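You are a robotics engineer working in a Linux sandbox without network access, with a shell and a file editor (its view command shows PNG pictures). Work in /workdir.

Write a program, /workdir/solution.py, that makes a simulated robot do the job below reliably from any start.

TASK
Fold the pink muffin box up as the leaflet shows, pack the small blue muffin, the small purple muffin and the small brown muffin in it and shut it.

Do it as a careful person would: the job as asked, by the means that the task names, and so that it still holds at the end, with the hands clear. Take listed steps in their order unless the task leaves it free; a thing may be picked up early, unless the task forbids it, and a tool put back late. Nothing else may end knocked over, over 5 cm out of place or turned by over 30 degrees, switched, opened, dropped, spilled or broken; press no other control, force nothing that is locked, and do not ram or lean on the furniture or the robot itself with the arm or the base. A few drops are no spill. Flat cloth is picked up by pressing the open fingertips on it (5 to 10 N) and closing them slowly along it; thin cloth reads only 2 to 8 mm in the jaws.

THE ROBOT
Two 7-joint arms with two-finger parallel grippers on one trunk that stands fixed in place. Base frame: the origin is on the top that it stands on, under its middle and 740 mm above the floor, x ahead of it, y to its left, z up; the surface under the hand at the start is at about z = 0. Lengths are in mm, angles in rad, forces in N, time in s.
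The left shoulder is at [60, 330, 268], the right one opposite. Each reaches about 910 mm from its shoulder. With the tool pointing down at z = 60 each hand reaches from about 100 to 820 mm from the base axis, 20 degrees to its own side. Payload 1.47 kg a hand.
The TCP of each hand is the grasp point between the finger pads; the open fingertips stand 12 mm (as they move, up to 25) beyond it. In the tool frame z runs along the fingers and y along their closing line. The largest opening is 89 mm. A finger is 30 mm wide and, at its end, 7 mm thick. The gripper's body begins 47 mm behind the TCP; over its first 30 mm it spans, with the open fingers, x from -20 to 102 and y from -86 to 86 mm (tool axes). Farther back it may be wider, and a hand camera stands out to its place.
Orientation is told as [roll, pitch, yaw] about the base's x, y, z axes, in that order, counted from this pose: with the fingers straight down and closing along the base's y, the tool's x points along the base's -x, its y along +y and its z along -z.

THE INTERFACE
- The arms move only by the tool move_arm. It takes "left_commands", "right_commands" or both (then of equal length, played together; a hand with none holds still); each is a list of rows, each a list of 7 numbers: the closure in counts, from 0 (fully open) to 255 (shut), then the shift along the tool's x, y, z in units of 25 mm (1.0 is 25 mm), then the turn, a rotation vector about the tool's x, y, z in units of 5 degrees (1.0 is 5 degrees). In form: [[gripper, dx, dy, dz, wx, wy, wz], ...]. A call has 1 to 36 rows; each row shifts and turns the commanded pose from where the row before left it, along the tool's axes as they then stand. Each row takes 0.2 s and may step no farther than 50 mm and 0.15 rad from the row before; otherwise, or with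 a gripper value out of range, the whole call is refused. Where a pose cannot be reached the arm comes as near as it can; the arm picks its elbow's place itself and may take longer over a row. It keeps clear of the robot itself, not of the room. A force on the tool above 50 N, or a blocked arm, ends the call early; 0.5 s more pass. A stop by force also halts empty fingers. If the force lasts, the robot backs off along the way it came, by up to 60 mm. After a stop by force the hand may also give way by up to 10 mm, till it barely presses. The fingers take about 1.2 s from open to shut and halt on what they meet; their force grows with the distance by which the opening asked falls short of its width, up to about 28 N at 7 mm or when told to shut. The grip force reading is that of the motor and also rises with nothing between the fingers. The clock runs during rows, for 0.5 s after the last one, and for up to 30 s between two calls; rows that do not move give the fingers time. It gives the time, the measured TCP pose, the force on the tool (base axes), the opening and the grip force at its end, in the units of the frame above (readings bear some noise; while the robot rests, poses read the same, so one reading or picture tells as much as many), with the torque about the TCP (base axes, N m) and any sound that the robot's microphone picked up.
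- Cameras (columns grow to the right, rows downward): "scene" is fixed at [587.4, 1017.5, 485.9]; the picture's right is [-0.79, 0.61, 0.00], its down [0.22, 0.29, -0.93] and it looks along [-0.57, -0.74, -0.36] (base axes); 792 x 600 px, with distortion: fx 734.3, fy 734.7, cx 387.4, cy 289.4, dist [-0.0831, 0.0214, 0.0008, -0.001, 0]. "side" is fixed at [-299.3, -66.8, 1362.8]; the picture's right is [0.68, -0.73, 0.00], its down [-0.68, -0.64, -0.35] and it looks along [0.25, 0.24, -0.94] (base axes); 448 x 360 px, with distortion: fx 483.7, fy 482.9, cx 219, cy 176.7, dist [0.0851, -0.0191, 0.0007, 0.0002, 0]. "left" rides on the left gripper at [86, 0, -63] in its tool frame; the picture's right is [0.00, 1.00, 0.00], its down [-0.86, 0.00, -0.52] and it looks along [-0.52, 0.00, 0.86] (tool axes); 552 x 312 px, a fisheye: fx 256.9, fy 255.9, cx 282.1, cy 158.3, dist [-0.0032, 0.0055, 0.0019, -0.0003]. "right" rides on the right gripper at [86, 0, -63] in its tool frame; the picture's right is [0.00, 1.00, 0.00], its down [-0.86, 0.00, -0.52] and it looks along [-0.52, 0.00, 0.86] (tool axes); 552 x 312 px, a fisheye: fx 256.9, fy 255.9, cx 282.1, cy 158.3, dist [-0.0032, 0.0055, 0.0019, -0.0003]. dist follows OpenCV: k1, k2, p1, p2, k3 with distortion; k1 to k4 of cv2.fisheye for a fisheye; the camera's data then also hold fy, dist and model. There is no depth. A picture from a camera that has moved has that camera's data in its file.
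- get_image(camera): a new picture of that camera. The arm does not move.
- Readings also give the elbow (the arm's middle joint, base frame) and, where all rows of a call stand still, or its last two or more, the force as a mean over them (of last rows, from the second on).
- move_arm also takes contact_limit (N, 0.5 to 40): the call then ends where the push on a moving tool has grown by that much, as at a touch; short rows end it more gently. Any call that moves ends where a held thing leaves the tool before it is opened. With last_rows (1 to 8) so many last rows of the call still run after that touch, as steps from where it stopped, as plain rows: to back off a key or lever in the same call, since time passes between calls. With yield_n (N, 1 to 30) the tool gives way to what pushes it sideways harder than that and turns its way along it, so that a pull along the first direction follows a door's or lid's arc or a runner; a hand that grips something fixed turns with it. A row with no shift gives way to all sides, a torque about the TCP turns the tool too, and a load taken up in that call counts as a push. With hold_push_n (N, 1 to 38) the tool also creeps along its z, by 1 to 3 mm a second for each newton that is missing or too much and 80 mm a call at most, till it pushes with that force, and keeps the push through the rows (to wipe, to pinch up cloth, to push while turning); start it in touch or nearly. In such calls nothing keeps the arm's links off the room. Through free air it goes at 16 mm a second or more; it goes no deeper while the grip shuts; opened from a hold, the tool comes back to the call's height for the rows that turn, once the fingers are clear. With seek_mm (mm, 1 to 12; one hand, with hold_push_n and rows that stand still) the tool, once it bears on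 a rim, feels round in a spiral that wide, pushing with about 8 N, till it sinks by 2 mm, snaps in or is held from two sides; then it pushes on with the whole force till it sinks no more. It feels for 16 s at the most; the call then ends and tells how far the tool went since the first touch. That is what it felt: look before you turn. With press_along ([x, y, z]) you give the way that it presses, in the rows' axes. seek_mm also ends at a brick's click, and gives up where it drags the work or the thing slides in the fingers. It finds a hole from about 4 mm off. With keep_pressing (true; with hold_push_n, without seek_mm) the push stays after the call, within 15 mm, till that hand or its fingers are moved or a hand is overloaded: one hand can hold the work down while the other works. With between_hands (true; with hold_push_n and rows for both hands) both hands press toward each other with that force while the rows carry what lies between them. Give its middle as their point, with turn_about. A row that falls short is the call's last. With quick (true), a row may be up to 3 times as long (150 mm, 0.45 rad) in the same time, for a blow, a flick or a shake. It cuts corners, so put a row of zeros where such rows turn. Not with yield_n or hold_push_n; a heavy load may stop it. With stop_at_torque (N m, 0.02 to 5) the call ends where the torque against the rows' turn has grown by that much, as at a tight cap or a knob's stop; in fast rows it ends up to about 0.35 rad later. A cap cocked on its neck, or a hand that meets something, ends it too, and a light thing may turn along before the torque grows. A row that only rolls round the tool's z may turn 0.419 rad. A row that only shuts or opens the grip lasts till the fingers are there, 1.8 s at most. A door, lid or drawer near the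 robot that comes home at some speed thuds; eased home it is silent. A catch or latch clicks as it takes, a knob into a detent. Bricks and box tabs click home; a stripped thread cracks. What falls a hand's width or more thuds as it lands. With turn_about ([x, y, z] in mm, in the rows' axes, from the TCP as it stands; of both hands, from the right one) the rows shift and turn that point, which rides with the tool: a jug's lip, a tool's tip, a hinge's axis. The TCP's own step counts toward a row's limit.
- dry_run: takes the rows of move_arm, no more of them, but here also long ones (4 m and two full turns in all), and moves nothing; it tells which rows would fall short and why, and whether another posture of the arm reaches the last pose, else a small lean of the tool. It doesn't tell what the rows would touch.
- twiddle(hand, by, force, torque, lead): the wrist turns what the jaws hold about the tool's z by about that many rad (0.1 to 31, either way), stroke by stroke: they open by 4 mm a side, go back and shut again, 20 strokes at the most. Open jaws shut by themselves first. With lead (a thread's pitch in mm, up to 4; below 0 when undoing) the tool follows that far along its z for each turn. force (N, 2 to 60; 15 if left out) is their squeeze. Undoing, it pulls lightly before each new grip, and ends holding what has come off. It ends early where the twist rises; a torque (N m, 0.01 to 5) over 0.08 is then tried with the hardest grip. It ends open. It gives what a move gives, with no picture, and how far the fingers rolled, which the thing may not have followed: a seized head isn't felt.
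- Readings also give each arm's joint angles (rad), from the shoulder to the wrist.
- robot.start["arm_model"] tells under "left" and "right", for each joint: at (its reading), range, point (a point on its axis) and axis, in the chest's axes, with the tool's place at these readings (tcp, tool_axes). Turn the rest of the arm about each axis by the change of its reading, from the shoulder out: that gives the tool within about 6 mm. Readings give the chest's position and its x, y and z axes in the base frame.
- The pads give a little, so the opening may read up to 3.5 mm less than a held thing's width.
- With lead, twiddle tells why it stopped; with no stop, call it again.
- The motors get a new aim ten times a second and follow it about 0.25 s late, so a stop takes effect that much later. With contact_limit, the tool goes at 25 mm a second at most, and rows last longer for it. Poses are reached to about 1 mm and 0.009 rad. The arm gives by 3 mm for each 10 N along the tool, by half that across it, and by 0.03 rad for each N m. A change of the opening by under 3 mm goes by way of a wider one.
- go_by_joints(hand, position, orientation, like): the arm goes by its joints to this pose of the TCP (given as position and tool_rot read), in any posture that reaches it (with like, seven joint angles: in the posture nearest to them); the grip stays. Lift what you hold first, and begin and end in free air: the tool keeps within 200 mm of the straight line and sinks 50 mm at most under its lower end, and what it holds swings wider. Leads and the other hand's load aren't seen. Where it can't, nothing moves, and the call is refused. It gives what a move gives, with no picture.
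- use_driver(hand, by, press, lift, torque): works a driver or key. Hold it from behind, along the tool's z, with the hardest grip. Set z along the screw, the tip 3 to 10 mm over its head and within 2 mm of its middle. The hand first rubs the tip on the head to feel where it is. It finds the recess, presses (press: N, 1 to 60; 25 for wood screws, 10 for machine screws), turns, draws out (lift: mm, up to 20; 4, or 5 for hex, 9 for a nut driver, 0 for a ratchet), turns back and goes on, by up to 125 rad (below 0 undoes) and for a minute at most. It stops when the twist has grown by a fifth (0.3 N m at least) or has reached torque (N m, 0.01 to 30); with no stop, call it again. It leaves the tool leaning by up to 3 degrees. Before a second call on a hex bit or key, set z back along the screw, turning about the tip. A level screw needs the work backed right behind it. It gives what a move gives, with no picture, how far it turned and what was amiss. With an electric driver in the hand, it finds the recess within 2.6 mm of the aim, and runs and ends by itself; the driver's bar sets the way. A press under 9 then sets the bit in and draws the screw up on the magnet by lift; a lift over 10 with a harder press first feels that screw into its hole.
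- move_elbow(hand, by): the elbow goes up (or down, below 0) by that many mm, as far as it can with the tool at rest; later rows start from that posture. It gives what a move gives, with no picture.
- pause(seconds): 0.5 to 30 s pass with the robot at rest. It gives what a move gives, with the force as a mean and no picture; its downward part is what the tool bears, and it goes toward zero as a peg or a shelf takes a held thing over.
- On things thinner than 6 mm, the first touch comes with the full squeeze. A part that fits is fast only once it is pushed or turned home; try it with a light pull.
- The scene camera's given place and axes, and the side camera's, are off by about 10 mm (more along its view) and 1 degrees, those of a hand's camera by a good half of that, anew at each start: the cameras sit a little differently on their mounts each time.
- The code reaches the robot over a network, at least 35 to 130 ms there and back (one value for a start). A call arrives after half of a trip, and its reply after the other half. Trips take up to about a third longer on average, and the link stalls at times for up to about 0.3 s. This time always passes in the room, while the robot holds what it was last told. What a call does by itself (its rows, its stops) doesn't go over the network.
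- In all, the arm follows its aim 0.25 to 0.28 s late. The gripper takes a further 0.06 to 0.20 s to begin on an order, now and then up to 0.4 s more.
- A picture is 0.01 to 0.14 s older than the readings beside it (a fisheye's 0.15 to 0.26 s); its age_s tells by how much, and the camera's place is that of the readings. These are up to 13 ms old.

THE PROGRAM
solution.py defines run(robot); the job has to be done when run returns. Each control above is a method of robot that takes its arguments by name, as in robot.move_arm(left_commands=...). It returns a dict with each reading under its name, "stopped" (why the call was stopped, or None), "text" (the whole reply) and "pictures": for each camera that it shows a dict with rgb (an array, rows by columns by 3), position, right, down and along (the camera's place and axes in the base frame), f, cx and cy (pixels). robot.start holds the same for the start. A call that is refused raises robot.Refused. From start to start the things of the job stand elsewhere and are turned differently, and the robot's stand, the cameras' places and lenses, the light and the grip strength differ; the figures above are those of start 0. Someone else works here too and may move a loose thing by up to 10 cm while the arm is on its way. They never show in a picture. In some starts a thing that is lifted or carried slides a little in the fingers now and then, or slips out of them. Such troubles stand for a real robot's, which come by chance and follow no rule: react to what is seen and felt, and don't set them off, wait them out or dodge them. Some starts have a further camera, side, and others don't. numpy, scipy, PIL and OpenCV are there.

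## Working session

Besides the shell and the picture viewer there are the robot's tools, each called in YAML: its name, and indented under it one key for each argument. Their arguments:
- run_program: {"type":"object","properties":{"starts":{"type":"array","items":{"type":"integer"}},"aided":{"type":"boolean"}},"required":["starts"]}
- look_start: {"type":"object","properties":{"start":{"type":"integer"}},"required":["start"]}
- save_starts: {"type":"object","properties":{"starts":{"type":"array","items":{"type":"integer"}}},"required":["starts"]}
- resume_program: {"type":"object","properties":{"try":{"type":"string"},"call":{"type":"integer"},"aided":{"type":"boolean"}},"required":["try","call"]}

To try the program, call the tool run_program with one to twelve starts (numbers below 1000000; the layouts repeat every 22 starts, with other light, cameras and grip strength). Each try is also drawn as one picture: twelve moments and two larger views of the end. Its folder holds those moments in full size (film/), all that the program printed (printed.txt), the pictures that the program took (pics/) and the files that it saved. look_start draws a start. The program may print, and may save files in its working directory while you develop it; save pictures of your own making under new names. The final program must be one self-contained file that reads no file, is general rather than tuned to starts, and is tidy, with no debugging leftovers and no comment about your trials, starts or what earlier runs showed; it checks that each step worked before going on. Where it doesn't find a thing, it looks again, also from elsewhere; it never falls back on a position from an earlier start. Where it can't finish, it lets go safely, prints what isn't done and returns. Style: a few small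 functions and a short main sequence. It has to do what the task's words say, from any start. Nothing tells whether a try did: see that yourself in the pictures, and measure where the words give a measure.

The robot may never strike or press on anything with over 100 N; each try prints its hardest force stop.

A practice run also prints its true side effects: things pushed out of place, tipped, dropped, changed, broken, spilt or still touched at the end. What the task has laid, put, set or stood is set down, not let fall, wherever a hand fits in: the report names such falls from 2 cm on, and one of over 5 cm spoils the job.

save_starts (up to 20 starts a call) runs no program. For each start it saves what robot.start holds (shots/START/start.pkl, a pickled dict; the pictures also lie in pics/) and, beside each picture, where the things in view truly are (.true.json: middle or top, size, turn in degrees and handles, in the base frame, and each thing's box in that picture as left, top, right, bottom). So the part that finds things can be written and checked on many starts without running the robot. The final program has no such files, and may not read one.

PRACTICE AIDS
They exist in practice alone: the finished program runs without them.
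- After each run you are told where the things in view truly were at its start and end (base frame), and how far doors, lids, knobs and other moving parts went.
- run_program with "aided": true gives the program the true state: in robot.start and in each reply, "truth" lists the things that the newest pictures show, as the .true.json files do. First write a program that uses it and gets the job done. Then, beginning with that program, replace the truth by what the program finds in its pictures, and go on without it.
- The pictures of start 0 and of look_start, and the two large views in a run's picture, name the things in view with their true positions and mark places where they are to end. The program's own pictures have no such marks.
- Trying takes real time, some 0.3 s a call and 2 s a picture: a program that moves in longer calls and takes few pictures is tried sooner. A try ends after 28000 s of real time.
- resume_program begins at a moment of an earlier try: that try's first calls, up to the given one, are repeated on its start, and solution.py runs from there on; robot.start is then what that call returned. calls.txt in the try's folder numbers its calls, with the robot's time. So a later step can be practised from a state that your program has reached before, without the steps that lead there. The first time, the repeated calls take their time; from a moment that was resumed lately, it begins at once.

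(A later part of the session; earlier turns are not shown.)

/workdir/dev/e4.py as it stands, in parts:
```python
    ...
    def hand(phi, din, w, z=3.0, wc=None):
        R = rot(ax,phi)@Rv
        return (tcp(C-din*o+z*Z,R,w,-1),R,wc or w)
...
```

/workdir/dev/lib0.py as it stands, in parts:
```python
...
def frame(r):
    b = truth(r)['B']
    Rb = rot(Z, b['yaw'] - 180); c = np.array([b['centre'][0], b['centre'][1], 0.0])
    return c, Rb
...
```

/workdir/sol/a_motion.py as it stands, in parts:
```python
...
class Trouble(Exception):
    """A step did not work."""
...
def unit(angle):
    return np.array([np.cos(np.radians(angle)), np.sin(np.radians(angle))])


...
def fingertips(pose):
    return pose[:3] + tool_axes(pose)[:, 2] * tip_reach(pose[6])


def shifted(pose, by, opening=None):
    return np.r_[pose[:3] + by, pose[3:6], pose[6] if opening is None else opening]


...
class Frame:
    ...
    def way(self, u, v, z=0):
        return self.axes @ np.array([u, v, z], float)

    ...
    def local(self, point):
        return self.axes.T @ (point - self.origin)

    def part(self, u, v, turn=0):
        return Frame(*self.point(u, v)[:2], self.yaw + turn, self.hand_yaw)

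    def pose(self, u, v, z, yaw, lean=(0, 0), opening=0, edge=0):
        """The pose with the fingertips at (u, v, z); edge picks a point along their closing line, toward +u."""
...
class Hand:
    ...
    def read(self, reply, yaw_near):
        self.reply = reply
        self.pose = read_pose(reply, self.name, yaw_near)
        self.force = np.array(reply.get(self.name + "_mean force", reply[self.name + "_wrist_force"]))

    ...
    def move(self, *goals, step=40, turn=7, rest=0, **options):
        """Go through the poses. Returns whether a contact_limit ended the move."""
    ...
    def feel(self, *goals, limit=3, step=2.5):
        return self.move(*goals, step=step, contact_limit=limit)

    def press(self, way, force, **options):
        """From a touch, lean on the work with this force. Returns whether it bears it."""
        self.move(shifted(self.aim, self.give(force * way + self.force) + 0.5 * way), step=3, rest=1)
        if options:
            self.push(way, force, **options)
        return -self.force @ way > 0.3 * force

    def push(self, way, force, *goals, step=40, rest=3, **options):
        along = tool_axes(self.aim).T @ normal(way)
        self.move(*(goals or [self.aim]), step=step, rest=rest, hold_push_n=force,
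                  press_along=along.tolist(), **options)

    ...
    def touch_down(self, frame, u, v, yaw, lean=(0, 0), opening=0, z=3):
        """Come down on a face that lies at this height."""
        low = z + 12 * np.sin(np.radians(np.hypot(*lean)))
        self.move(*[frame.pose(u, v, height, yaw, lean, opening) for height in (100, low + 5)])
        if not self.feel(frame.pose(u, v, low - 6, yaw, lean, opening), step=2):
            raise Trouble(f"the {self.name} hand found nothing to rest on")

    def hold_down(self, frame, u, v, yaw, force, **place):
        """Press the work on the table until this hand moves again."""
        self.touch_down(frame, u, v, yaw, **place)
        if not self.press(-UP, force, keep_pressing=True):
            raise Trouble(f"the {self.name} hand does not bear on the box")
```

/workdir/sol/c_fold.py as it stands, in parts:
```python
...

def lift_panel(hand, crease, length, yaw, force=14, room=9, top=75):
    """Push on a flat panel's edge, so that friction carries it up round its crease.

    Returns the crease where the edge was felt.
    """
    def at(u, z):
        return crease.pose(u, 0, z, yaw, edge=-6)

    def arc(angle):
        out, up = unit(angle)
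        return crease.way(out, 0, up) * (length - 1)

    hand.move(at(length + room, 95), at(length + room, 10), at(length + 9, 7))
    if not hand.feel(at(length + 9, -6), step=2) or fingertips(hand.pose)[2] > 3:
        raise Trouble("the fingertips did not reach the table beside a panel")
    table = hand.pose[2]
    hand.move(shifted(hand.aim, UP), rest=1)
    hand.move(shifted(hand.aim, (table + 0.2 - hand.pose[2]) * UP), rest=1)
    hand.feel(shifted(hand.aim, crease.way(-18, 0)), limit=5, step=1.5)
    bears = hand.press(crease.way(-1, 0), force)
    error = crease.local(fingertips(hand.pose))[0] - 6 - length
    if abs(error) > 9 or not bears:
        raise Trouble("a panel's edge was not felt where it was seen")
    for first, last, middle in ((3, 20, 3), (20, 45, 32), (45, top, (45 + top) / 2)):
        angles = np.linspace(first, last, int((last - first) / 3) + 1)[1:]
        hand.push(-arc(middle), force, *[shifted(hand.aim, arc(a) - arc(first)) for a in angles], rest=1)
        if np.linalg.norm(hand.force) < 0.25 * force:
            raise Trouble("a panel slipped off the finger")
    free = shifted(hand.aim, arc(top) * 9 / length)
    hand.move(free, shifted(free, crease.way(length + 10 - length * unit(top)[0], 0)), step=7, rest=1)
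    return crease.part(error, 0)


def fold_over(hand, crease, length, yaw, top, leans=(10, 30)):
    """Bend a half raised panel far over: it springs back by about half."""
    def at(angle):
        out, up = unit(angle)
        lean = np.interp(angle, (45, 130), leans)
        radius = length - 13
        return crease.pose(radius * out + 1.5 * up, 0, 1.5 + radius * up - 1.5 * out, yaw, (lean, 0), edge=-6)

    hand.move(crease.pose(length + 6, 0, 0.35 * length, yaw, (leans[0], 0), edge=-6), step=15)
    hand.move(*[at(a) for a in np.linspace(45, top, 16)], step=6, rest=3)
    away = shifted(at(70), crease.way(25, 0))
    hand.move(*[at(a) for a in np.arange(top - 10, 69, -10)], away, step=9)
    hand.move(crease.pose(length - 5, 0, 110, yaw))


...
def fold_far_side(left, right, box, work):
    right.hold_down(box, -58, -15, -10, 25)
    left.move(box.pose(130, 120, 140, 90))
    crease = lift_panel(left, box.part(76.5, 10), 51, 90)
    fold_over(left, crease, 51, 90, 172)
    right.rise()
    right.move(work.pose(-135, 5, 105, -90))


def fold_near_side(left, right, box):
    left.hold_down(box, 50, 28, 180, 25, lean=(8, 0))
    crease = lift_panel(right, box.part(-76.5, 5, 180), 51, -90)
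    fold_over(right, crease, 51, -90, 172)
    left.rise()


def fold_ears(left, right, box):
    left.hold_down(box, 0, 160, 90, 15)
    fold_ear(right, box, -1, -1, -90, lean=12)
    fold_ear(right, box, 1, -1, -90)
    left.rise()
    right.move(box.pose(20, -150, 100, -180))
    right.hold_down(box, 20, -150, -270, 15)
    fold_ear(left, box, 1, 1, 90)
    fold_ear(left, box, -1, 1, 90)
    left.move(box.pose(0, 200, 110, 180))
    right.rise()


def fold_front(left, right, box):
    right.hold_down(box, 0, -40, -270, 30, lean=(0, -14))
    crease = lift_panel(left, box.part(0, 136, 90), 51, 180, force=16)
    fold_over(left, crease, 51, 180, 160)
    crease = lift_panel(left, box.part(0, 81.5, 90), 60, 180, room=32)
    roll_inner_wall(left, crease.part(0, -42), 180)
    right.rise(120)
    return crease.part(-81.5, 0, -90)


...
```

View /workdir/start0/pics/000_scene.png

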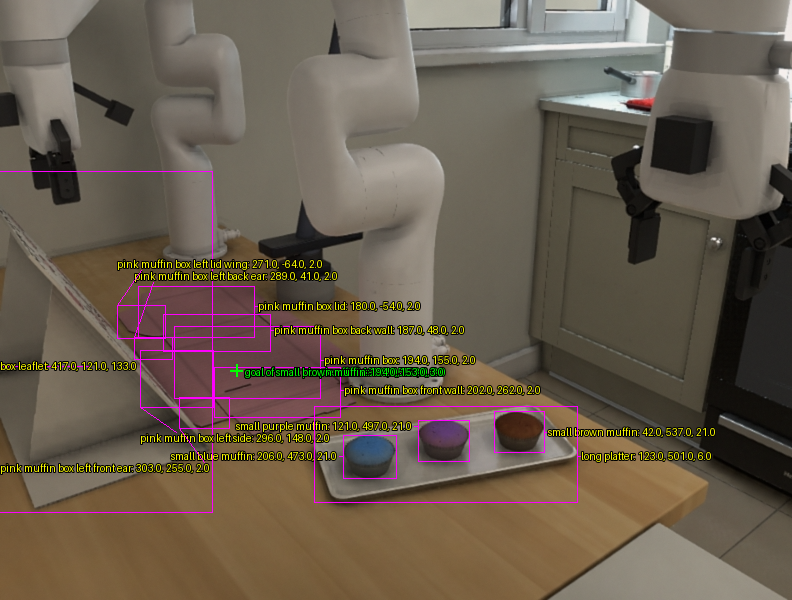

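View /workdir/v/leaflet.png

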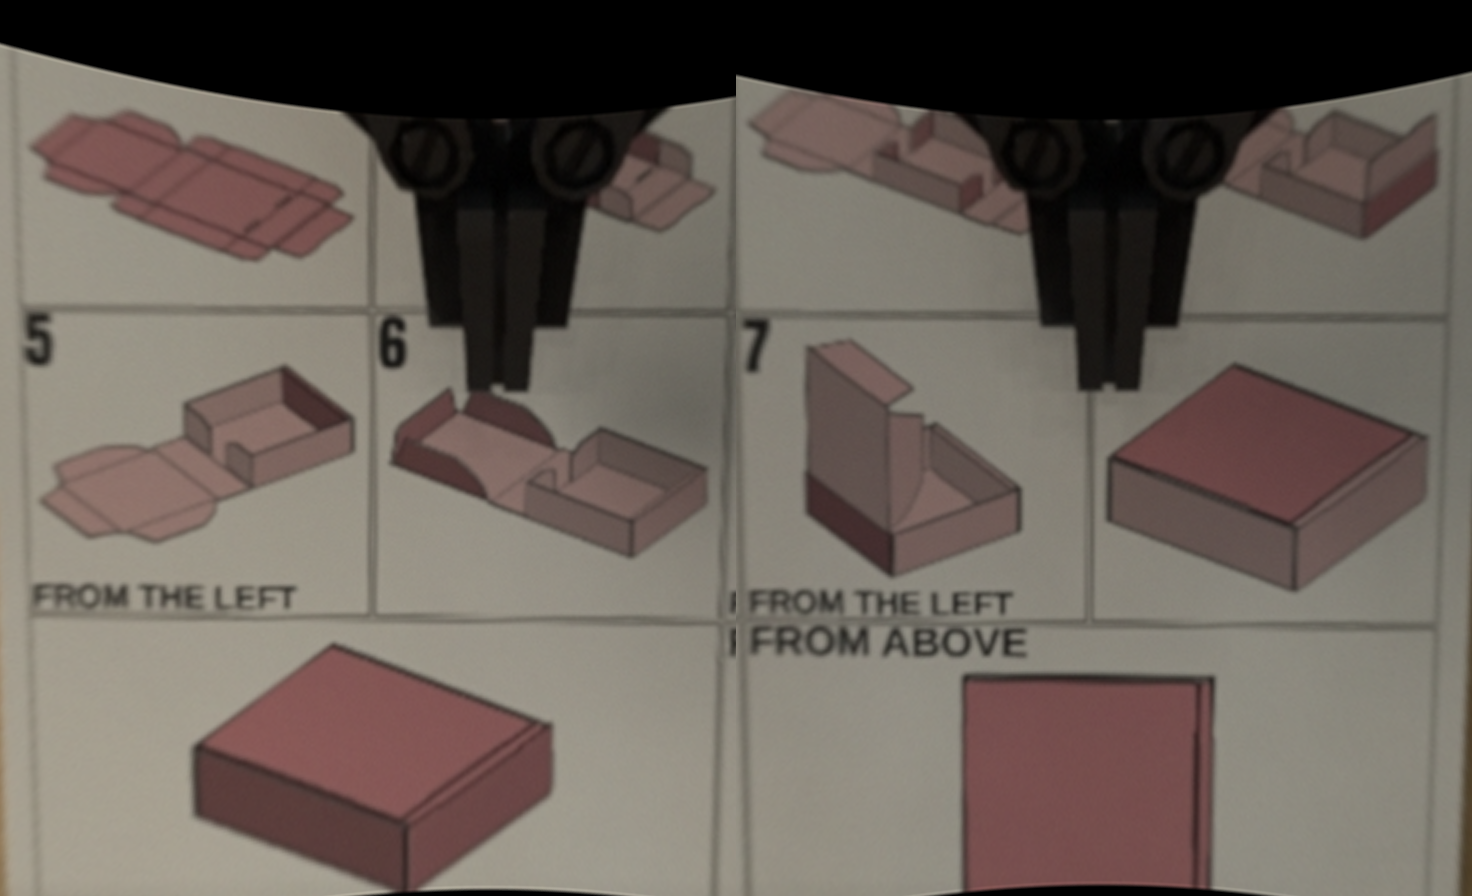

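```bash
cd /workdir; cat dev/f2.py dev/fake.py; cat v/cam.py v/mont.py; ls runs | tail -20; nproc; free -g
```

```text
def main(robot):
    left, right = Hand(robot, 'left'), Hand(robot, 'right')
    robot.check = False
    box = slide_blank(left, right, robot, Frame(335, -10))
    right.hold_down(box, -58, -15, -10, 25)
    left.move(box.pose(140, 20, 100, 90))
    for name, yaw, w, lean, edge, hs in (('back', 90, 0, 0, -7, (0.3, 1, 1.8)), ('pad', 90, 50, 5, 25, (0.8, 1.5, 2.2)), ('narrow', 180, 0, 0, 0, (0.3, 1, 1.8))):
        off = 15 if name == 'narrow' else 0
        for h in hs:
            box = true_box(robot)
            at = lambda u, z: box.pose(127.5 + u + off, 20, z, yaw, (lean, 0), w, edge)
            left.move(at(6, 15), at(5, h + 2), step=15); left.move(at(5, h), rest=1); left.move(at(4, h), rest=1)
            z0 = left.pose[2] - at(0, 0)[2]
            t = left.feel(at(-8, h), limit=10, step=1)
            d = true_box(robot).axes.T @ (left.pose[:3] - at(0, 0)[:3])
            log('RES', name, h, 'z0 %.1f' % z0, t, d, left.force, 'w', left.pose[6], 'LS', robot.T['B left side']['now'] if 'B left side' in robot.T else [v['now'] for k, v in robot.T.items() if k.endswith('left side')])
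            left.move(shifted(left.aim, box.way(12, 0, 1)), step=6)
"""kinematic stand-in: python3 dev/fake.py cx cy [rec.pkl to take the start from]"""
import sys, os, pickle, runpy, numpy as np
os.environ['FAKE']='1'; os.makedirs('/tmp/fake', exist_ok=True); os.chdir('/tmp/fake')
S = runpy.run_path('/workdir/solution.py'); globals().update({k: S[k] for k in ('Rot','rpy2R','R2rpy','Arm','HANDS','cloud','log','tool_axes')})
def RD(a,b,c): return tool_axes([0,0,0,c,0,0])
class Fake:
    Refused = RuntimeError
    def __init__(s):
        st = pickle.load(open('/workdir/shots/0/start.pkl', 'rb')); s.A = {h: Arm(h, st['arm_model'][h]) for h in HANDS}
        s.box = [float(x) for x in sys.argv[1:3]]
        s.P = {'left': (np.array([300., 330, 330]), RD(0, 0, 90)), 'right': (np.array([390., 50, 260]), RD(0, 0, 0))}
        if len(sys.argv) > 3:
            f = open(sys.argv[3], 'rb')
            try:
                while 1: r = pickle.load(f)[1]; s.P = {h: (np.array(r[h + '_position']), rpy2R(r[h + '_tool_rot'])) for h in HANDS} if 'left_position' in r else s.P
            except EOFError: pass
        s.q = {h: s.A[h].posture(*s.P[h]) for h in HANDS}; s.w = {h: 0 for h in HANDS}; s.t = 0
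        s.start = s.reply(); s.start['pictures'] = {}; s.start['arm_model'] = st['arm_model']
    def reply(s, F=0):
        r = dict(stopped=None, text='', clock=s.t, pictures={}, truth=[dict(name='pink muffin box', centre=[*s.box, 2], yaw=180, tilt=0), dict(name='box leaflet', centre=[410, 120 if s.box[1] > -100 else -180, 133], yaw=-90, tilt=0)])
        for h in HANDS:
            r.update({h + '_position': s.P[h][0].copy(), h + '_tool_rot': R2rpy(s.P[h][1]), h + '_wrist_force': np.array([0, 0, F * 0.45]), h + '_grip_width': max(s.w[h], 2), h + '_joint angles': s.q[h].copy(), h + '_elbow': s.A[h].fk(s.q[h])[2][3], h + '_moment': np.zeros(3), h+'_grip_force': 0})
        return r
    def move_arm(s, left_commands=None, right_commands=None, **kw):
        for h, rows in zip(HANDS, (left_commands, right_commands)):
            if not rows: continue
            assert len(rows) <= 36; worst = {}
            for r in rows:
                p, R = s.P[h]; d = np.array(r[1:4]) * 25; w = np.radians(np.array(r[4:]) * 5)
                assert np.linalg.norm(d) <= 50 and (np.linalg.norm(w) <= 0.15 or np.linalg.norm(w[:2]) < 1e-6), r
                if 'contact_limit' in kw and ((R @ d)[2] < -1 and (p + R @ [0, 0, S['tip_reach'](s.w[h])])[2] < 1 or (R @ d)[2] < -1 and r is rows[-1] or abs((R @ d)[2]) < 1 and r is rows[min(6, len(rows) - 1)]):
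                    r = s.reply(); r['stopped'] = 'stopped in row 1: the force on the tool changed by as much as was asked'; return r
                s.P[h] = (p + R @ d, R @ Rot.from_rotvec(w).as_matrix()); s.w[h] = 88.9 * (1 - r[0] / 255)
                A = s.A[h]; q = s.q[h] = A.ik(s.q[h], *s.P[h], q0=s.q[h] * [1, 1, 0, 1, 1, 1, 1], k=0.05, it=20)
                C = cloud(*s.P[h], s.w[h], A.fk(q)[2]); H = C[:-32]; W = C[:-24]
                P, X = A.fk(q)[2:]; K = P[4] + X[4] * ((P[3] - P[4]) @ X[4])
                m = np.degrees(np.minimum(q - A.rng[:, 0], A.rng[:, 1] - q))
                for k, v in (('joint%d' % (m.argmin() + 1), m.min() - (15 if m.argmin() != 3 else 4)), ('column', (np.hypot(*(W[:, :2] - A.pt[0][:2]).T) - W[:, 3]).min() - 85), ('pole', (np.hypot(*W[:, :2].T) - W[:, 3]).min() - 75), ('wall', K[1] + 352 + 300 * (s.box[1] < -100)), ('far', 3 - np.linalg.norm(A.fk(q)[0] - s.P[h][0]))):
                    if v < worst.get(k, 0): worst[k] = round(v)
            if 'press_along' in kw:
                p, R = s.P[h]; s.P[h] = (p + R @ np.array(kw['press_along']) * kw['hold_push_n'] * 0.2, R) if 0 else (p, R)
            if worst: log('  WARN', h, worst)
        s.t += 0.5 + 0.2 * len(left_commands or right_commands)
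        return s.reply(kw.get('hold_push_n', 0))
    def go_by_joints(s, hand, position, orientation, like):
        s.P[hand] = (np.array(position), rpy2R(orientation)); s.q[hand] = np.array(like); return s.reply()
    def get_image(s, camera=0): return s.reply()
    def pause(s, seconds): return s.reply()
S['Hand'].press = lambda *a, **k: True
f = Fake(); S['run'](f); print('time', round(f.t))
L = open('log.txt').read().split('\n')
for i, l in enumerate(L):
    if 'WARN' in l or 'GAP' in l or 'TROUBLE' in l: print(l[:110], '>>', next((x for x in L[i:] if x.startswith('#')), '')[:40])
import json, cv2, numpy as np
def load(png):
    c=json.load(open(png[:-4]+'.json')); c['rgb']=cv2.imread(png)[:,:,::-1].copy()
    for k in ('position','right','down','along','dist'): c[k]=np.array(c[k],float)
    return c
def project(c,P):
    P=np.asarray(P,float)-c['position']
    x,y,z=P@c['right'],P@c['down'],P@c['along']
    d=c['dist']
    if c['model']=='fisheye':
        r=np.hypot(x,y)+1e-9; t=np.arctan2(r,z); td=t*(1+d[0]*t**2+d[1]*t**4+d[2]*t**6+d[3]*t**8)
        u,v=x/r*td,y/r*td
    else:
        z=np.maximum(z,1e-6);a,b=x/z,y/z;r2=np.minimum(a*a+b*b,2);k=1+d[0]*r2+d[1]*r2**2+d[4]*r2**3
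        u=a*k+2*d[2]*a*b+d[3]*(r2+2*a*a);v=b*k+d[2]*(r2+2*b*b)+2*d[3]*a*b
    return np.stack([c['f']*u+c['cx'],c['fy']*v+c['cy']],-1)
def plane(c,o,ex,ey,w,h,s):
    X,Y=np.meshgrid(np.arange(int(w*s))/s,np.arange(int(h*s))/s)
    P=np.array(o)+X[...,None]*np.array(ex)+Y[...,None]*np.array(ey)
    uv=project(c,P).astype(np.float32)
    return cv2.remap(c['rgb'],uv[...,0],uv[...,1],cv2.INTER_CUBIC)[:,:,::-1].copy()
import sys, cv2, numpy as np
def mont(files, cols, out, scale=1.0, labels=None):
    ims=[cv2.imread(f) if isinstance(f,str) else f for f in files]
    h=max(i.shape[0] for i in ims); w=max(i.shape[1] for i in ims)
    rows=(len(ims)+cols-1)//cols
    W=int(w*scale);H=int(h*scale)
    o=np.zeros((rows*H,cols*W,3),np.uint8)
    for k,i in enumerate(ims):
        i=cv2.resize(i,(int(i.shape[1]*scale),int(i.shape[0]*scale)),interpolation=cv2.INTER_AREA if scale<1 else cv2.INTER_CUBIC)
        if labels: cv2.putText(i,str(labels[k]),(4,16),0,0.5,(0,255,255),1)
        o[k//cols*H:k//cols*H+i.shape[0],k%cols*W:k%cols*W+i.shape[1]]=i
    cv2.imwrite(out,o)
033_start0
033_start3
034_start0
035_start0
035_start3
035_start6
036_start0
036_start3
037_start0
038_start0
039_start0
039_start3
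040_start0
040_start3
041_start3
042_start0
042_start3
043_start0
043_start3
044_start0
2
               total        used        free      shared  buff/cache   available
Mem:               3           0           3           0           0           3
Swap:              0           0           0
```

```bash
cd /workdir; python3 - <<'E'
import re
s=open('sol/c_fold.py').read()
a=s.index('def lift_panel'); b=s.index('def fold_over')
new='''def lift_panel(hand, crease, length, yaw, force=14, room=9, top=75):
    """Push on a flat panel's edge with the fingers' narrow side, so that friction carries it up.

    Returns the crease where the edge was felt.
    """
    def at(u, z):
        return crease.pose(u + 15, 0, z, yaw)

    def arc(angle):
        out, up = unit(angle)
        return crease.way(out, 0, up) * (length - 1)

    hand.move(at(length + room, 95), at(length + room, 10), at(length + 9, 4))
    hand.move(at(length + 8, 1), rest=1)
    hand.move(at(length + 7, 0.7), rest=1)
    hand.feel(shifted(hand.aim, crease.way(-17, 0)), limit=4, step=1.2)
    bears = hand.press(crease.way(-1, 0), force)
    error = crease.local(fingertips(hand.pose))[0] - 15 - length
    if abs(error) > 9 or not bears:
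        raise Trouble("a panel's edge was not felt where it was seen")
    for first, last, middle in ((3, 20, 3), (20, 45, 32), (45, top, (45 + top) / 2)):
        angles = np.linspace(first, last, int((last - first) / 3) + 1)[1:]
        hand.push(-arc(middle), force, *[shifted(hand.aim, arc(a) - arc(first)) for a in angles], rest=1)
        if np.linalg.norm(hand.force) < 0.25 * force:
            raise Trouble("a panel slipped off the finger")
    free = shifted(hand.aim, arc(top) * 9 / length)
    hand.move(free, shifted(free, crease.way(length + 10 - length * unit(top)[0], 0)), step=7, rest=1)
    return crease.part(error, 0)


'''
s=s[:a]+new+s[b:]
s=s.replace('''    right.hold_down(box, -58, -15, -10, 25)
    left.move(box.pose(130, 120, 140, 90))
    crease = lift_panel(left, box.part(76.5, 10), 51, 90)
''','''    right.hold_down(box, -58, -40, -10, 25)
    left.move(box.pose(130, 120, 140, 30))
    crease = lift_panel(left, box.part(76.5, 20), 51, 0)
''').replace("right.move(work.pose(-135, 5, 105, -90))","right.move(work.pose(-145, 5, 105, 0))")
s=s.replace("lift_panel(right, box.part(-76.5, 5, 180), 51, -90)","lift_panel(right, box.part(-76.5, 5, 180), 51, 0)")
s=s.replace("box.part(0, 136, 90), 51, 180, force=16","box.part(0, 136, 90), 51, 90, force=16").replace("box.part(0, 81.5, 90), 60, 180, room=32","box.part(0, 81.5, 90), 60, 90, room=32")
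s=s.replace("left.move(box.pose(0, 200, 110, 180))","left.move(box.pose(0, 200, 110, 90))")
open('sol/c_fold.py','w').write(s)
s=open('sol/a_motion.py').read()
s=s.replace("(100, low + 5)])\n        if not self.feel(frame.pose(u, v, low - 6, yaw, lean, opening), step=2):","(100, low + 4)])\n        if not self.feel(frame.pose(u, v, low - 6, yaw, lean, opening), step=1.2):")
open('sol/a_motion.py','w').write(s)
E
dev/mk f1; python3 dev/fake.py 335 -10;  python3 dev/fake.py 335 -135
```

```text
time 225
  GAP 13 [330.7  -4.  174.9   0. ] [319.5 -10.8 174.9   0. ] row 10 >> #18 lift_panel L[440.7 10. 46.2] w2 F[0 
  GAP 15 [331.9  -4.  179.2   0. ] [319.5 -10.8 174.9   0. ] row 0 >> #19 lift_panel L[490.8 10. 54.7] w2 |
  WARN right {'pole': -1} >> #35 lift_panel R[183.5 -5. 3.8] w2 |
  WARN right {'pole': 0} >> #36 lift_panel R[184.5 -5. 0.8] w2 |
  WARN right {'pole': -6} >> #42 lift_panel R[179.2 -5. 54.7] w2 |
  WARN right {'pole': -7} >> #43 fold_over R[195.5 -4.9 16.8] w2 |
  WARN right {'wall': -2} >> #51 fold_ear R[ 212.5 -100.6 11.9] w2 |
  WARN right {'wall': -8} >> #104 lock_tabs R[280.1 68.2 65.9] w2 |
  GAP 17 [351.   17.7 220.    0. ] [349.2   0.6 222.1   0. ] row 3 >> #112 rise L[377. 68.7 100. ] w30 |
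time 232
  GAP 13 [ 330.7 -129.   174.9    0. ] [ 319.5 -135.8  174.9    0. ] row 10 >> #19 lift_panel L[ 440.7 -115. 46.2] w2 F
  GAP 15 [ 331.9 -129.   179.2    0. ] [ 319.5 -135.8  174.9    0. ] row 0 >> #20 lift_panel L[ 490.8 -115. 54.7] w2 |
  WARN right {'joint4': -2} >> #44 fold_over R[ 195.5 -129.9 16.8] w2 |
  WARN right {'joint4': -1} >> #45 fold_over R[ 290.6 -129.9 5.2] w2 |
  WARN right {'joint4': -1} >> #46 fold_over R[ 213.2 -130. 34.9] w2 |
  WARN right {'joint4': -3} >> #53 fold_ear R[ 262.7 -180.4 12. ] w11 |
  GAP 17 [ 351.  -107.3  220.     0. ] [ 349.3 -124.5  222.     0. ] row 3 >> #113 rise L[377. -56.3 100. ] w30 |
```

```bash
cd /workdir; python3 - <<'E'
s=open('sol/c_fold.py').read()
s=s.replace("right.hold_down(box, -58, -40, -10, 25)","right.hold_down(box, -58, -45, -10, 25, lean=(-5, 0))")
s=s.replace("right.move(work.pose(-145, 5, 105, 0))","right.move(work.pose(-130, -20, 105, -90), work.pose(-145, -20, 105, -180))")
s=s.replace("lift_panel(right, box.part(-76.5, 5, 180), 51, 0)","lift_panel(right, box.part(-76.5, -10, 180), 51, -180)")
s=s.replace("left.hold_down(box, 50, 28, 180, 25, lean=(8, 0))","left.hold_down(box, 50, 40, 180, 25, lean=(8, 0))")
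open('sol/c_fold.py','w').write(s)
E
dev/mk f1; python3 dev/fake.py 335 -10;  python3 dev/fake.py 335 -135
```

```text
time 229
  WARN right {'wall': -2} >> #51 fold_ear R[ 212.5 -100.6 11.9] w2 |
  WARN right {'wall': -8} >> #104 lock_tabs R[280.1 68.2 65.9] w2 |
  GAP 17 [351.   17.7 220.    0. ] [349.2   0.6 222.1   0. ] row 3 >> #112 rise L[377. 68.7 100. ] w30 |
time 236
  WARN right {'joint4': -1} >> #36 lift_panel R[ 183.5 -145. 3.8] w2 |
  WARN right {'joint4': -1} >> #37 lift_panel R[ 184.5 -145. 0.8] w2 |
  WARN right {'joint4': -1} >> #38 lift_panel R[ 185.5 -145. 0.5] w2 |
  WARN right {'joint4': -1} >> #40 lift_panel R[ 195.2 -145. 15. ] w2 F
  WARN right {'joint4': -4, 'column': -2} >> #44 fold_over R[ 195.5 -144.9 16.8] w2 |
  WARN right {'joint4': -4, 'column': 0} >> #45 fold_over R[ 290.6 -144.9 5.2] w2 |
  WARN right {'joint4': -4, 'column': -4} >> #46 fold_over R[ 213.2 -145. 34.9] w2 |
  WARN right {'joint4': -1} >> #47 fold_over R[ 212.3 -145. 109.9] w2 |
  WARN right {'joint4': -3} >> #53 fold_ear R[ 262.7 -180.4 12. ] w11 |
  GAP 17 [ 351.  -107.3  220.     0. ] [ 349.3 -124.5  222.     0. ] row 3 >> #113 rise L[377. -56.3 100. ] w30 |
```

run_program:
  starts: [0,3,6]
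  aided: true

```text
start 0: the program ran to its end; ended at 79 s after 42 calls; force stops 0; side effects: muffin box is still touched; picture: runs/045_start0/film.png
truly, at the start (base frame, mm): pink muffin box middle [194.0, 155.0, 2.0], turned 176.0 degrees; small blue muffin middle [206.0, 473.0, 21.0], turned -111.0 degrees; pink muffin box inside top [194.0, 153.0, 3.0], turned 176.0 degrees; small purple muffin middle [121.0, 497.0, 21.0], turned -41.0 degrees; small brown muffin middle [42.0, 537.0, 21.0], turned 29.0 degrees; box leaflet middle [417.0, 121.0, 133.0], turned -92.0 degrees; pink muffin box left back ear middle [289.0, 41.0, 2.0], turned to 0.0 degrees (shut 90.0, open 0.0); pink muffin box left side middle [296.0, 148.0, 2.0], turned to -0.0 degrees (shut 90.0, open 0.0); pink muffin box left lid wing middle [271.0, -64.0, 2.0], turned to 0.0 degrees (shut 90.0, open 0.0); pink muffin box back wall middle [187.0, 48.0, 2.0], turned to -0.0 degrees (shut 90.0, open 0.0); pink muffin box left front ear middle [303.0, 255.0, 2.0], turned to -0.0 degrees (shut 90.0, open 0.0); pink muffin box lid middle [180.0, -54.0, 2.0], turned to 0.0 degrees (shut 90.0, open 0.0); folded blue t-shirt middle [292.0, 871.0, 31.0], turned -89.0 degrees; long platter middle [123.0, 501.0, 6.0], turned 69.0 degrees; folded navy t-shirt middle [295.0, 875.0, 10.0], turned -91.0 degrees; pink muffin box front wall middle [202.0, 262.0, 2.0], turned to -0.0 degrees (shut 90.0, open 0.0)
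truly, at the end (base frame, mm): pink muffin box middle [320.0, 13.0, 2.0], turned 172.0 degrees; small blue muffin middle [206.0, 473.0, 21.0], turned -111.0 degrees; pink muffin box inside top [320.0, 12.0, 3.0], turned 172.0 degrees; small purple muffin middle [121.0, 497.0, 21.0], turned -41.0 degrees; small brown muffin middle [42.0, 537.0, 21.0], turned 29.0 degrees; pink muffin box left side middle [421.0, -1.0, 6.0], turned to 8.8 degrees (shut 90.0, open 0.0); pink muffin box right side middle [219.0, 28.0, 2.0], turned to 1.9 degrees (shut 90.0, open 0.0); pink muffin box right back ear middle [203.0, -77.0, 2.0], turned to 0.3 degrees (shut 90.0, open 0.0); pink muffin box back wall middle [304.0, -93.0, 2.0], turned to 0.3 degrees (shut 90.0, open 0.0); pink muffin box left front ear middle [436.0, 105.0, 6.0], turned to -0.0 degrees (shut 90.0, open 0.0); pink muffin box left back ear middle [405.0, -107.0, 5.0], turned to 0.1 degrees (shut 90.0, open 0.0); pink muffin box front wall middle [335.0, 120.0, 2.0], turned to 0.2 degrees (shut 90.0, open 0.0); pink muffin box right front ear middle [235.0, 135.0, 2.0], turned to 0.0 degrees (shut 90.0, open 0.0); pink muffin box wall top middle [340.0, 148.0, 2.0], turned to 0.0 degrees (shut 90.0, open 0.0); pink muffin box right lid wing middle [198.0, -184.0, 2.0], turned to 0.1 degrees (shut 90.0, open 0.0); pink muffin box lid middle [289.0, -194.0, 2.0], turned to -0.3 degrees (shut 90.0, open 0.0)
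truly, parts that move: pink muffin box left back ear turns from 90 (shut) to 0 (open) degrees: 0 at the start, 0 to 0.1 on the way, 0.1 at the end; pink muffin box left side turns from 90 (shut) to 0 (open) degrees: -0 at the start, -0 to 8.8 on the way, 8.8 at the end; pink muffin box left lid wing turns from 90 (shut) to 0 (open) degrees: 0 at the start, 0 to 0 on the way, 0 at the end; pink muffin box back wall turns from 90 (shut) to 0 (open) degrees: -0 at the start, -0 to 1.3 on the way, 0.3 at the end; pink muffin box left front ear turns from 90 (shut) to 0 (open) degrees: -0 at the start, -0 to -0 on the way, -0 at the end; pink muffin box lid turns from 90 (shut) to 0 (open) degrees: 0 at the start, -0.3 to 0 on the way, -0.3 at the end; pink muffin box front wall turns from 90 (shut) to 0 (open) degrees: -0 at the start, -0 to 0.2 on the way, 0.2 at the end; pink muffin box lid flap turns from 90 (shut) to 0 (open) degrees: 0 at the start, 0 to 0 on the way, 0 at the end

start 3: the program ran to its end; ended at 170 s after 94 calls; force stops 0; side effects: muffin box is still touched; picture: runs/045_start3/film.png
truly, at the start (base frame, mm): pink muffin box middle [74.0, -149.0, 2.0], turned 174.0 degrees; small blue muffin middle [98.0, 196.0, 21.0], turned 83.0 degrees; pink muffin box inside top [74.0, -151.0, 3.0], turned 174.0 degrees; small purple muffin middle [187.0, 193.0, 21.0], turned 153.0 degrees; small brown muffin middle [273.0, 174.0, 21.0], turned -137.0 degrees; box leaflet middle [336.0, -176.0, 133.0], turned -89.0 degrees; pink muffin box left front ear middle [187.0, -53.0, 2.0], turned to -0.0 degrees (shut 90.0, open 0.0); pink muffin box left side middle [176.0, -160.0, 2.0], turned to -0.0 degrees (shut 90.0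, open 0.0); pink muffin box left back ear middle [165.0, -266.0, 2.0], turned to 0.0 degrees (shut 90.0, open 0.0); long platter middle [186.0, 189.0, 6.0], turned -97.0 degrees; pink muffin box front wall middle [85.0, -42.0, 2.0], turned to -0.0 degrees (shut 90.0, open 0.0); pink muffin box wall top middle [88.0, -14.0, 2.0], turned to -0.0 degrees (shut 90.0, open 0.0); pink muffin box inner wall middle [91.0, 15.0, 2.0], turned to 0.0 degrees (shut 90.0, open 0.0); pink muffin box back wall middle [63.0, -256.0, 2.0], turned to -0.0 degrees (shut 90.0, open 0.0); pink muffin box left lid wing middle [144.0, -370.0, 2.0], turned to 0.0 degrees (shut 90.0, open 0.0)
truly, at the end (base frame, mm): pink muffin box middle [343.0, -136.0, 2.0], turned -178.0 degrees; small blue muffin middle [98.0, 196.0, 21.0], turned 83.0 degrees; pink muffin box inside top [343.0, -138.0, 3.0], turned -178.0 degrees; small purple muffin middle [187.0, 193.0, 21.0], turned 153.0 degrees; small brown muffin middle [273.0, 174.0, 21.0], turned -137.0 degrees; pink muffin box left side middle [426.0, -134.0, 26.0], turned to 75.5 degrees (shut 90.0, open 0.0); pink muffin box right side middle [241.0, -139.0, 4.0], turned to 5.9 degrees (shut 90.0, open 0.0); pink muffin box left front ear middle [426.0, -26.0, 25.0], turned to -6.5 degrees (shut 90.0, open 0.0); pink muffin box front wall middle [340.0, -29.0, 2.0], turned to 0.7 degrees (shut 90.0, open 0.0); pink muffin box wall top middle [339.0, 0.0, 2.0], turned to -0.0 degrees (shut 90.0, open 0.0); pink muffin box right back ear middle [244.0, -246.0, 4.0], turned to 0.2 degrees (shut 90.0, open 0.0); pink muffin box right front ear middle [238.0, -31.0, 4.0], turned to -0.0 degrees (shut 90.0, open 0.0); pink muffin box inner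 wall middle [338.0, 29.0, 3.0], turned to -0.0 degrees (shut 90.0, open 0.0); pink muffin box left back ear middle [432.0, -240.0, 25.0], turned to -6.5 degrees (shut 90.0, open 0.0); pink muffin box back wall middle [346.0, -243.0, 2.0], turned to 0.1 degrees (shut 90.0, open 0.0); pink muffin box right lid wing middle [258.0, -351.0, 2.0], turned to 0.1 degrees (shut 90.0, open 0.0)
truly, parts that move: pink muffin box left front ear turns from 90 (shut) to 0 (open) degrees: -0 at the start, -19.2 to 0.1 on the way, -6.5 at the end; pink muffin box left side turns from 90 (shut) to 0 (open) degrees: -0 at the start, -0 to 143.7 on the way, 75.5 at the end; pink muffin box left back ear turns from 90 (shut) to 0 (open) degrees: 0 at the start, -19.1 to 0.3 on the way, -6.5 at the end; pink muffin box front wall turns from 90 (shut) to 0 (open) degrees: -0 at the start, -0 to 0.7 on the way, 0.7 at the end; pink muffin box wall top turns from 90 (shut) to 0 (open) degrees: -0 at the start, -0 to -0 on the way, -0 at the end; pink muffin box inner wall turns from 90 (shut) to 0 (open) degrees: 0 at the start, 0 to 0 on the way, -0 at the end; pink muffin box back wall turns from 90 (shut) to 0 (open) degrees: -0 at the start, -0 to 1.2 on the way, 0.1 at the end; pink muffin box left lid wing turns from 90 (shut) to 0 (open) degrees: 0 at the start, 0 to 0 on the way, 0 at the end

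start 6: the program ran to its end; ended at 89 s after 52 calls; force stops 0; side effects: muffin box is still touched; picture: runs/045_start6/film.png
truly, at the start (base frame, mm): pink muffin box middle [152.0, 137.0, 2.0], turned -164.0 degrees; small blue muffin middle [105.0, 538.0, 21.0], turned 73.0 degrees; pink muffin box inside top [152.0, 136.0, 3.0], turned -164.0 degrees; small purple muffin middle [191.0, 520.0, 21.0], turned 143.0 degrees; small brown muffin middle [273.0, 487.0, 21.0], turned -147.0 degrees; box leaflet middle [423.0, 119.0, 133.0], turned -77.0 degrees; pink muffin box left back ear middle [279.0, 62.0, 2.0], turned to 0.0 degrees (shut 90.0, open 0.0); pink muffin box left lid wing middle [297.0, -42.0, 2.0], turned to 0.0 degrees (shut 90.0, open 0.0); pink muffin box left side middle [250.0, 165.0, 2.0], turned to -0.0 degrees (shut 90.0, open 0.0); pink muffin box back wall middle [181.0, 34.0, 2.0], turned to -0.0 degrees (shut 90.0, open 0.0); folded blue t-shirt middle [292.0, 871.0, 31.0], turned -89.0 degrees; pink muffin box lid middle [208.0, -64.0, 2.0], turned to 0.0 degrees (shut 90.0, open 0.0); long platter middle [190.0, 516.0, 6.0], turned -107.0 degrees; folded navy t-shirt middle [295.0, 875.0, 10.0], turned -91.0 degrees; pink muffin box left front ear middle [221.0, 268.0, 2.0], turned to -0.0 degrees (shut 90.0, open 0.0); pink muffin box lid flap middle [235.0, -158.0, 2.0], turned to 0.0 degrees (shut 90.0, open 0.0)
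truly, at the end (base frame, mm): pink muffin box middle [329.0, -2.0, 2.0], turned -170.0 degrees; small blue muffin middle [105.0, 538.0, 21.0], turned 73.0 degrees; pink muffin box inside top [330.0, -3.0, 3.0], turned -170.0 degrees; small purple muffin middle [191.0, 520.0, 21.0], turned 143.0 degrees; small brown muffin middle [273.0, 487.0, 21.0], turned -147.0 degrees; pink muffin box left side middle [429.0, 16.0, 5.0], turned to 8.1 degrees (shut 90.0, open 0.0); pink muffin box right side middle [229.0, -20.0, 2.0], turned to 1.9 degrees (shut 90.0, open 0.0); pink muffin box right back ear middle [248.0, -125.0, 2.0], turned to 0.3 degrees (shut 90.0, open 0.0); pink muffin box back wall middle [348.0, -107.0, 2.0], turned to 0.3 degrees (shut 90.0, open 0.0); pink muffin box left front ear middle [410.0, 122.0, 5.0], turned to -0.0 degrees (shut 90.0, open 0.0); pink muffin box left back ear middle [448.0, -89.0, 5.0], turned to 0.2 degrees (shut 90.0, open 0.0); pink muffin box front wall middle [310.0, 104.0, 2.0], turned to 0.2 degrees (shut 90.0, open 0.0); pink muffin box right front ear middle [210.0, 86.0, 2.0], turned to 0.0 degrees (shut 90.0, open 0.0); box leaflet middle [601.0, 100.0, 133.0], turned -90.0 degrees; pink muffin box right lid wing middle [277.0, -227.0, 2.0], turned to 0.1 degrees (shut 90.0, open 0.0); pink muffin box wall top middle [305.0, 132.0, 2.0], turned to 0.0 degrees (shut 90.0, open 0.0)
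truly, parts that move: pink muffin box left back ear turns from 90 (shut) to 0 (open) degrees: 0 at the start, 0 to 0.2 on the way, 0.2 at the end; pink muffin box left lid wing turns from 90 (shut) to 0 (open) degrees: 0 at the start, 0 to 0 on the way, 0 at the end; pink muffin box left side turns from 90 (shut) to 0 (open) degrees: -0 at the start, -0 to 8.1 on the way, 8.1 at the end; pink muffin box back wall turns from 90 (shut) to 0 (open) degrees: -0 at the start, -0 to 1.2 on the way, 0.3 at the end; pink muffin box lid turns from 90 (shut) to 0 (open) degrees: 0 at the start, -0.2 to 0 on the way, -0.2 at the end; pink muffin box left front ear turns from 90 (shut) to 0 (open) degrees: -0 at the start, -0 to -0 on the way, -0 at the end; pink muffin box lid flap turns from 90 (shut) to 0 (open) degrees: 0 at the start, 0 to 0 on the way, 0 at the end; pink muffin box inner wall turns from 90 (shut) to 0 (open) degrees: 0 at the start, 0 to 0 on the way, 0 at the end
```

```bash
cd /workdir; for s in 0 6; do tail -n 16 runs/045_start$s/log.txt; done; tail -n 48 runs/045_start3/log.txt
```

```text
#28 see pic side |
#29 park L[330.6 330.7 198.1] w0 |
#30 touch_down R[258.3 -23.3 8.2] w0 |
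#31 touch_down R[258.7 -22.5 4. ] w0 row 6: TOUCH |
#32 hold_down R[258.4 -23.8 3.7] w0 F[1 3 9] | B(323,11 y-10.0)
#33 hold_down R[258.4 -23.7 3.3] w0 F[-2 -4 24] |
#34 fold_far_side L[473.9 106.7 140.7] w0 F[ 1 -1 -1] |
#35 lift_panel L[477.1 4.5 4.1] w0 |
#36 lift_panel L[476. 4.6 1.3] w0 |
#37 lift_panel L[475.1 5.2 0.5] w0 |
#38 lift_panel L[467. 6.9 0.2] w0 row 12: TOUCH |
#39 lift_panel L[466.7 7.2 0.5] w0 F[9 0 1] |
#40 lift_panel L[464. 10.3 15.7] w0 F[15 3 1] | B(321,12 y-9.0 t3) LS5 RS3
#41 lift_panel L[431.3 11.7 24.2] w0 | B(320,13 y-8.0) LS9 RS2
TROUBLE a panel slipped off the finger
#42 run pic scene |
#38 see pic side |
#39 park L[328. 331.8 199.9] w0 |
#40 touch_down R[283.5 -55.6 9.3] w0 |
#41 touch_down R[284.9 -56.9 4. ] w0 row 7: TOUCH | B(335,-3 y9.0)
#42 hold_down R[284.8 -56.6 3.8] w0 F[ 3 2 10] |
#43 hold_down R[284.6 -56.5 3.4] w0 F[ 0 -4 24] |
#44 fold_far_side L[443.1 137.4 140.6] w0 |
#45 lift_panel L[480.1 41.3 4.1] w0 |
#46 lift_panel L[479. 40.5 1.3] w0 |
#47 lift_panel L[478.9 40.5 0.4] w0 |
#48 lift_panel L[472.2 39.4 1.1] w0 row 11: TOUCH | B(334,-3 y9.0)
#49 lift_panel L[471.4 40.1 -0.1] w0 F[6 2 1] | B(334,-2 y9.0)
#50 lift_panel L[467.1 42.5 14.6] w0 F[13 6 0] | B(331,-2 y10.0 t3) LS6 RS3
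#51 lift_panel L[438.7 33.6 26. ] w0 | B(329,-2 y10.0) LS8 RS2
TROUBLE a panel slipped off the finger
#52 run pic scene |
#49 slide_blank L[ 289.4 -143.5 2.9] w70 F[-1 2 5] | B(311,-142 y-15.0)
#50 slide_blank L[ 309.1 -140.7 2.8] w70 F[ 1 -2 3] row 5: TOUCH | B(327,-141 y-15.0)
#51 slide_blank L[ 309.1 -140.8 2.5] w70 F[-2 1 10] |
#52 slide_blank L[ 309.2 -140.9 2.6] w70 F[-5 0 9] |
#53 rise L[ 310.4 -139. 95.7] w69 | B(328,-140 y-15.0)
#54 see pic side |
#55 park L[329.1 329.8 200.9] w0 |
#56 touch_down R[ 259.9 -167.7 6.5] w0 |
#57 touch_down R[ 260.2 -169.1 4.1] w0 row 5: TOUCH |
#58 hold_down R[ 259. -169.3 3.8] w0 F[ 4 1 10] | B(327,-140 y-15.0)
#59 hold_down R[ 259. -169.4 3.4] w0 F[ 1 -4 24] |
#60 fold_far_side L[483.4 -59.2 139. ] w0 |
#61 lift_panel L[ 479.3 -158.9 3. ] w0 |
#62 lift_panel L[ 478.6 -159.3 0.5] w0 |
#63 lift_panel L[ 478.7 -159.3 0.8] w0 |
#64 lift_panel L[ 469. -156.4 0.9] w0 row 13: TOUCH | B(326,-140 y-15.0)
#65 lift_panel L[ 468.6 -157. -0.1] w0 F[7 0 3] | B(326,-139 y-15.0)
#66 lift_panel L[ 465.9 -151.8 14.3] w0 F[13 2 -1] | B(324,-137 y-13.0 t3) LS5 RS3
#67 lift_panel L[ 449.1 -150.6 33.3] w0 F[9 0 4] | B(322,-137 y-13.0) LS47 RS2
#68 lift_panel L[ 410.9 -143.2 21.6] w0 F[ 7 -1 6] | LS103
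  GAP 11 [ 301.1 -128.2  128.7    0. ] [ 291.5 -132.   125.6    0. ] row 0
#69 lift_panel L[ 452.8 -154.3 24.6] w0 | B(322,-136 y-12.0) LS51
#70 fold_over L[ 465.6 -156.7 17.1] w0 |
#71 fold_over L[ 380. -135.1 18. ] w0 F[ 5 1 19] | LBE-19 LFE-19 LS144
#72 fold_over L[ 449.4 -151.3 35. ] w0 | B(323,-136 y-12.0) LBE-6 LFE-6 LS76
#73 fold_over L[ 448.6 -151.2 110. ] w0 |
#74 rise R[ 255.2 -173.4 91.9] w0 | B(322,-137 y-12.0) RS0
#75 fold_far_side R[ 189.8 -155.1 104.7] w0 |
#76 see pic side |
#77 carry L[ 396.3 -152.7 20.5] w59 |
#78 carry L[ 396.3 -152.5 22.1] w3 | B(321,-137 y-12.0) LS90
#79 carry L[ 410.2 -135.1 22.3] w3 | B(334,-135 y0.0)
#80 carry L[ 411.6 -135.3 25.7] w60 | B(333,-135 y0.0) LS76
#81 rise L[ 409.8 -134.4 99.9] w60 |
#82 see pic side |
#83 touch_down L[383.1 -95.9 7.9] w0 |
#84 touch_down L[383.4 -95.9 4.7] w0 row 6: TOUCH |
#85 hold_down L[383.3 -95.4 4.2] w0 F[ 1 -2 11] |
#86 hold_down L[383.4 -95.4 3.9] w0 F[-3 3 23] |
#87 lift_panel R[ 182. -145.4 4.7] w0 |
#88 lift_panel R[ 183. -145.1 1.2] w0 |
#89 lift_panel R[ 182.9 -145. 0.3] w0 |
#90 lift_panel R[ 191. -145.2 0.2] w0 row 10: TOUCH | B(334,-136 y0.0)
#91 lift_panel R[ 191.7 -146. 0.2] w0 F[-6 -2 1] |
#92 lift_panel R[ 196.5 -147.2 13.2] w0 F[-10 -4 -1] | B(338,-136 y1.0 t2) RS7
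#93 lift_panel R[ 216.5 -142.8 32.7] w0 | B(343,-136 y2.0) RS6
TROUBLE a panel slipped off the finger
#94 run pic scene |
```

```bash
cd /workdir; python3 - <<'E'
s=open('sol/c_fold.py').read()
s=s.replace("right.hold_down(box, -58, -45, -10, 25, lean=(-5, 0))","right.hold_down(box, -5, -15, 0, 25, lean=(-22, 0))")
s=s.replace("box.part(76.5, 20), 51, 0)","box.part(76.5, 15), 51, 0)")
s=s.replace("left.hold_down(box, 50, 40, 180, 25, lean=(8, 0))","left.hold_down(box, 5, 25, 180, 25, lean=(22, 0))")
s=s.replace("box.part(-76.5, -10, 180), 51, -180","box.part(-76.5, -5, 180), 51, -180")
s=s.replace("room=9, top=75","room=9, top=65")
s=s.replace("((3, 20, 3), (20, 45, 32), (45, top, (45 + top) / 2))","((3, 20, 3), (20, 42, 27), (42, top, 45))")
open('sol/c_fold.py','w').write(s)
s=open('sol/a_motion.py').read()
s=s.replace("low = z + 12 * np.sin","low = z + 14 * np.sin")
open('sol/a_motion.py','w').write(s)
E
dev/mk f1; python3 dev/fake.py 335 -10;  python3 dev/fake.py 335 -135
```

```text
time 226
  GAP 17 [357.5  -9.  104.6   0. ] [340.9  -7.  109.8   0. ] row 14 >> #15 lift_panel L[477.7 5. 0.5] w2 row 1:
  GAP 19 [354.9  -9.  123.1   0. ] [340.9  -7.  109.8   0. ] row 6 >> #17 lift_panel L[464.9 5. 31.4] w2 F[0 0
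  GAP 10 [338.9  -9.  135.    0. ] [329.7  -7.  137.6   0. ] row 6 >> #18 lift_panel L[448.9 5. 43.2] w2 F[0 0
  GAP 11 [340.8  -9.  139.    0. ] [329.7  -7.  137.6   0. ] row 0 >> #19 lift_panel L[492.1 5. 51.2] w2 |
  GAP 17 [329.1  -3.  109.8   0. ] [312.5  -1.  104.6   0. ] row 14 >> #38 lift_panel R[192.3 -15. 0.5] w2 row 
  GAP 19 [329.1  -3.  109.8   0. ] [315.1  -1.  123.1   0. ] row 6 >> #40 lift_panel R[205.1 -15. 31.4] w2 F[0
  GAP 10 [340.3  -3.  137.6   0. ] [331.1  -1.  135.    0. ] row 6 >> #41 lift_panel R[221.1 -15. 43.2] w2 F[0
  GAP 11 [340.3  -3.  137.6   0. ] [329.2  -1.  139.    0. ] row 0 >> #42 lift_panel R[177.9 -15. 51.2] w2 |
  WARN right {'wall': -2} >> #51 fold_ear R[ 212.5 -100.6 11.9] w2 |
  WARN right {'wall': -8} >> #104 lock_tabs R[280.1 68.2 65.9] w2 |
  GAP 17 [351.   17.7 220.    0. ] [349.2   0.6 222.1   0. ] row 3 >> #112 rise L[377. 68.7 100. ] w30 |
time 234
  GAP 17 [ 357.5 -134.   104.6    0. ] [ 340.9 -132.   109.8    0. ] row 14 >> #16 lift_panel L[ 477.7 -120. 0.5] w2 ro
  GAP 19 [ 354.9 -134.   123.1    0. ] [ 340.9 -132.   109.8    0. ] row 6 >> #18 lift_panel L[ 464.9 -120. 31.4] w2 F
  GAP 10 [ 338.9 -134.   135.     0. ] [ 329.7 -132.   137.6    0. ] row 6 >> #19 lift_panel L[ 448.9 -120. 43.2] w2 F
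  GAP 11 [ 340.8 -134.   139.     0. ] [ 329.7 -132.   137.6    0. ] row 0 >> #20 lift_panel L[ 492.1 -120. 51.2] w2 |
  WARN right {'joint4': -1} >> #36 lift_panel R[ 183.5 -140. 3.8] w2 |
  WARN right {'joint4': -1} >> #37 lift_panel R[ 184.5 -140. 0.8] w2 |
  WARN right {'joint4': -1} >> #38 lift_panel R[ 185.5 -140. 0.5] w2 |
  GAP 17 [ 329.1 -128.   109.8    0. ] [ 312.5 -126.   104.6    0. ] row 14 >> #39 lift_panel R[ 192.3 -140. 0.5] w2 ro
  GAP 19 [ 329.1 -128.   109.8    0. ] [ 315.1 -126.   123.1    0. ] row 6 >> #41 lift_panel R[ 205.1 -140. 31.4] w2 F
  GAP 10 [ 340.3 -128.   137.6    0. ] [ 331.1 -126.   135.     0. ] row 6 >> #42 lift_panel R[ 221.1 -140. 43.2] w2 F
  GAP 11 [ 340.3 -128.   137.6    0. ] [ 329.2 -126.   139.     0. ] row 0 >> #43 lift_panel R[ 177.9 -140. 51.2] w2 |
  WARN right {'joint4': -3} >> #44 fold_over R[ 195.5 -139.9 16.8] w2 |
  WARN right {'joint4': -3} >> #45 fold_over R[ 290.6 -139.9 5.2] w2 |
  WARN right {'joint4': -3} >> #46 fold_over R[ 213.2 -140. 34.9] w2 |
  WARN right {'joint4': 0} >> #47 fold_over R[ 212.3 -140. 109.9] w2 |
  WARN right {'joint4': -3} >> #53 fold_ear R[ 262.7 -180.4 12. ] w11 |
  GAP 17 [ 351.  -107.3  220.     0. ] [ 349.3 -124.5  222.     0. ] row 3 >> #113 rise L[377. -56.3 100. ] w30 |
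```

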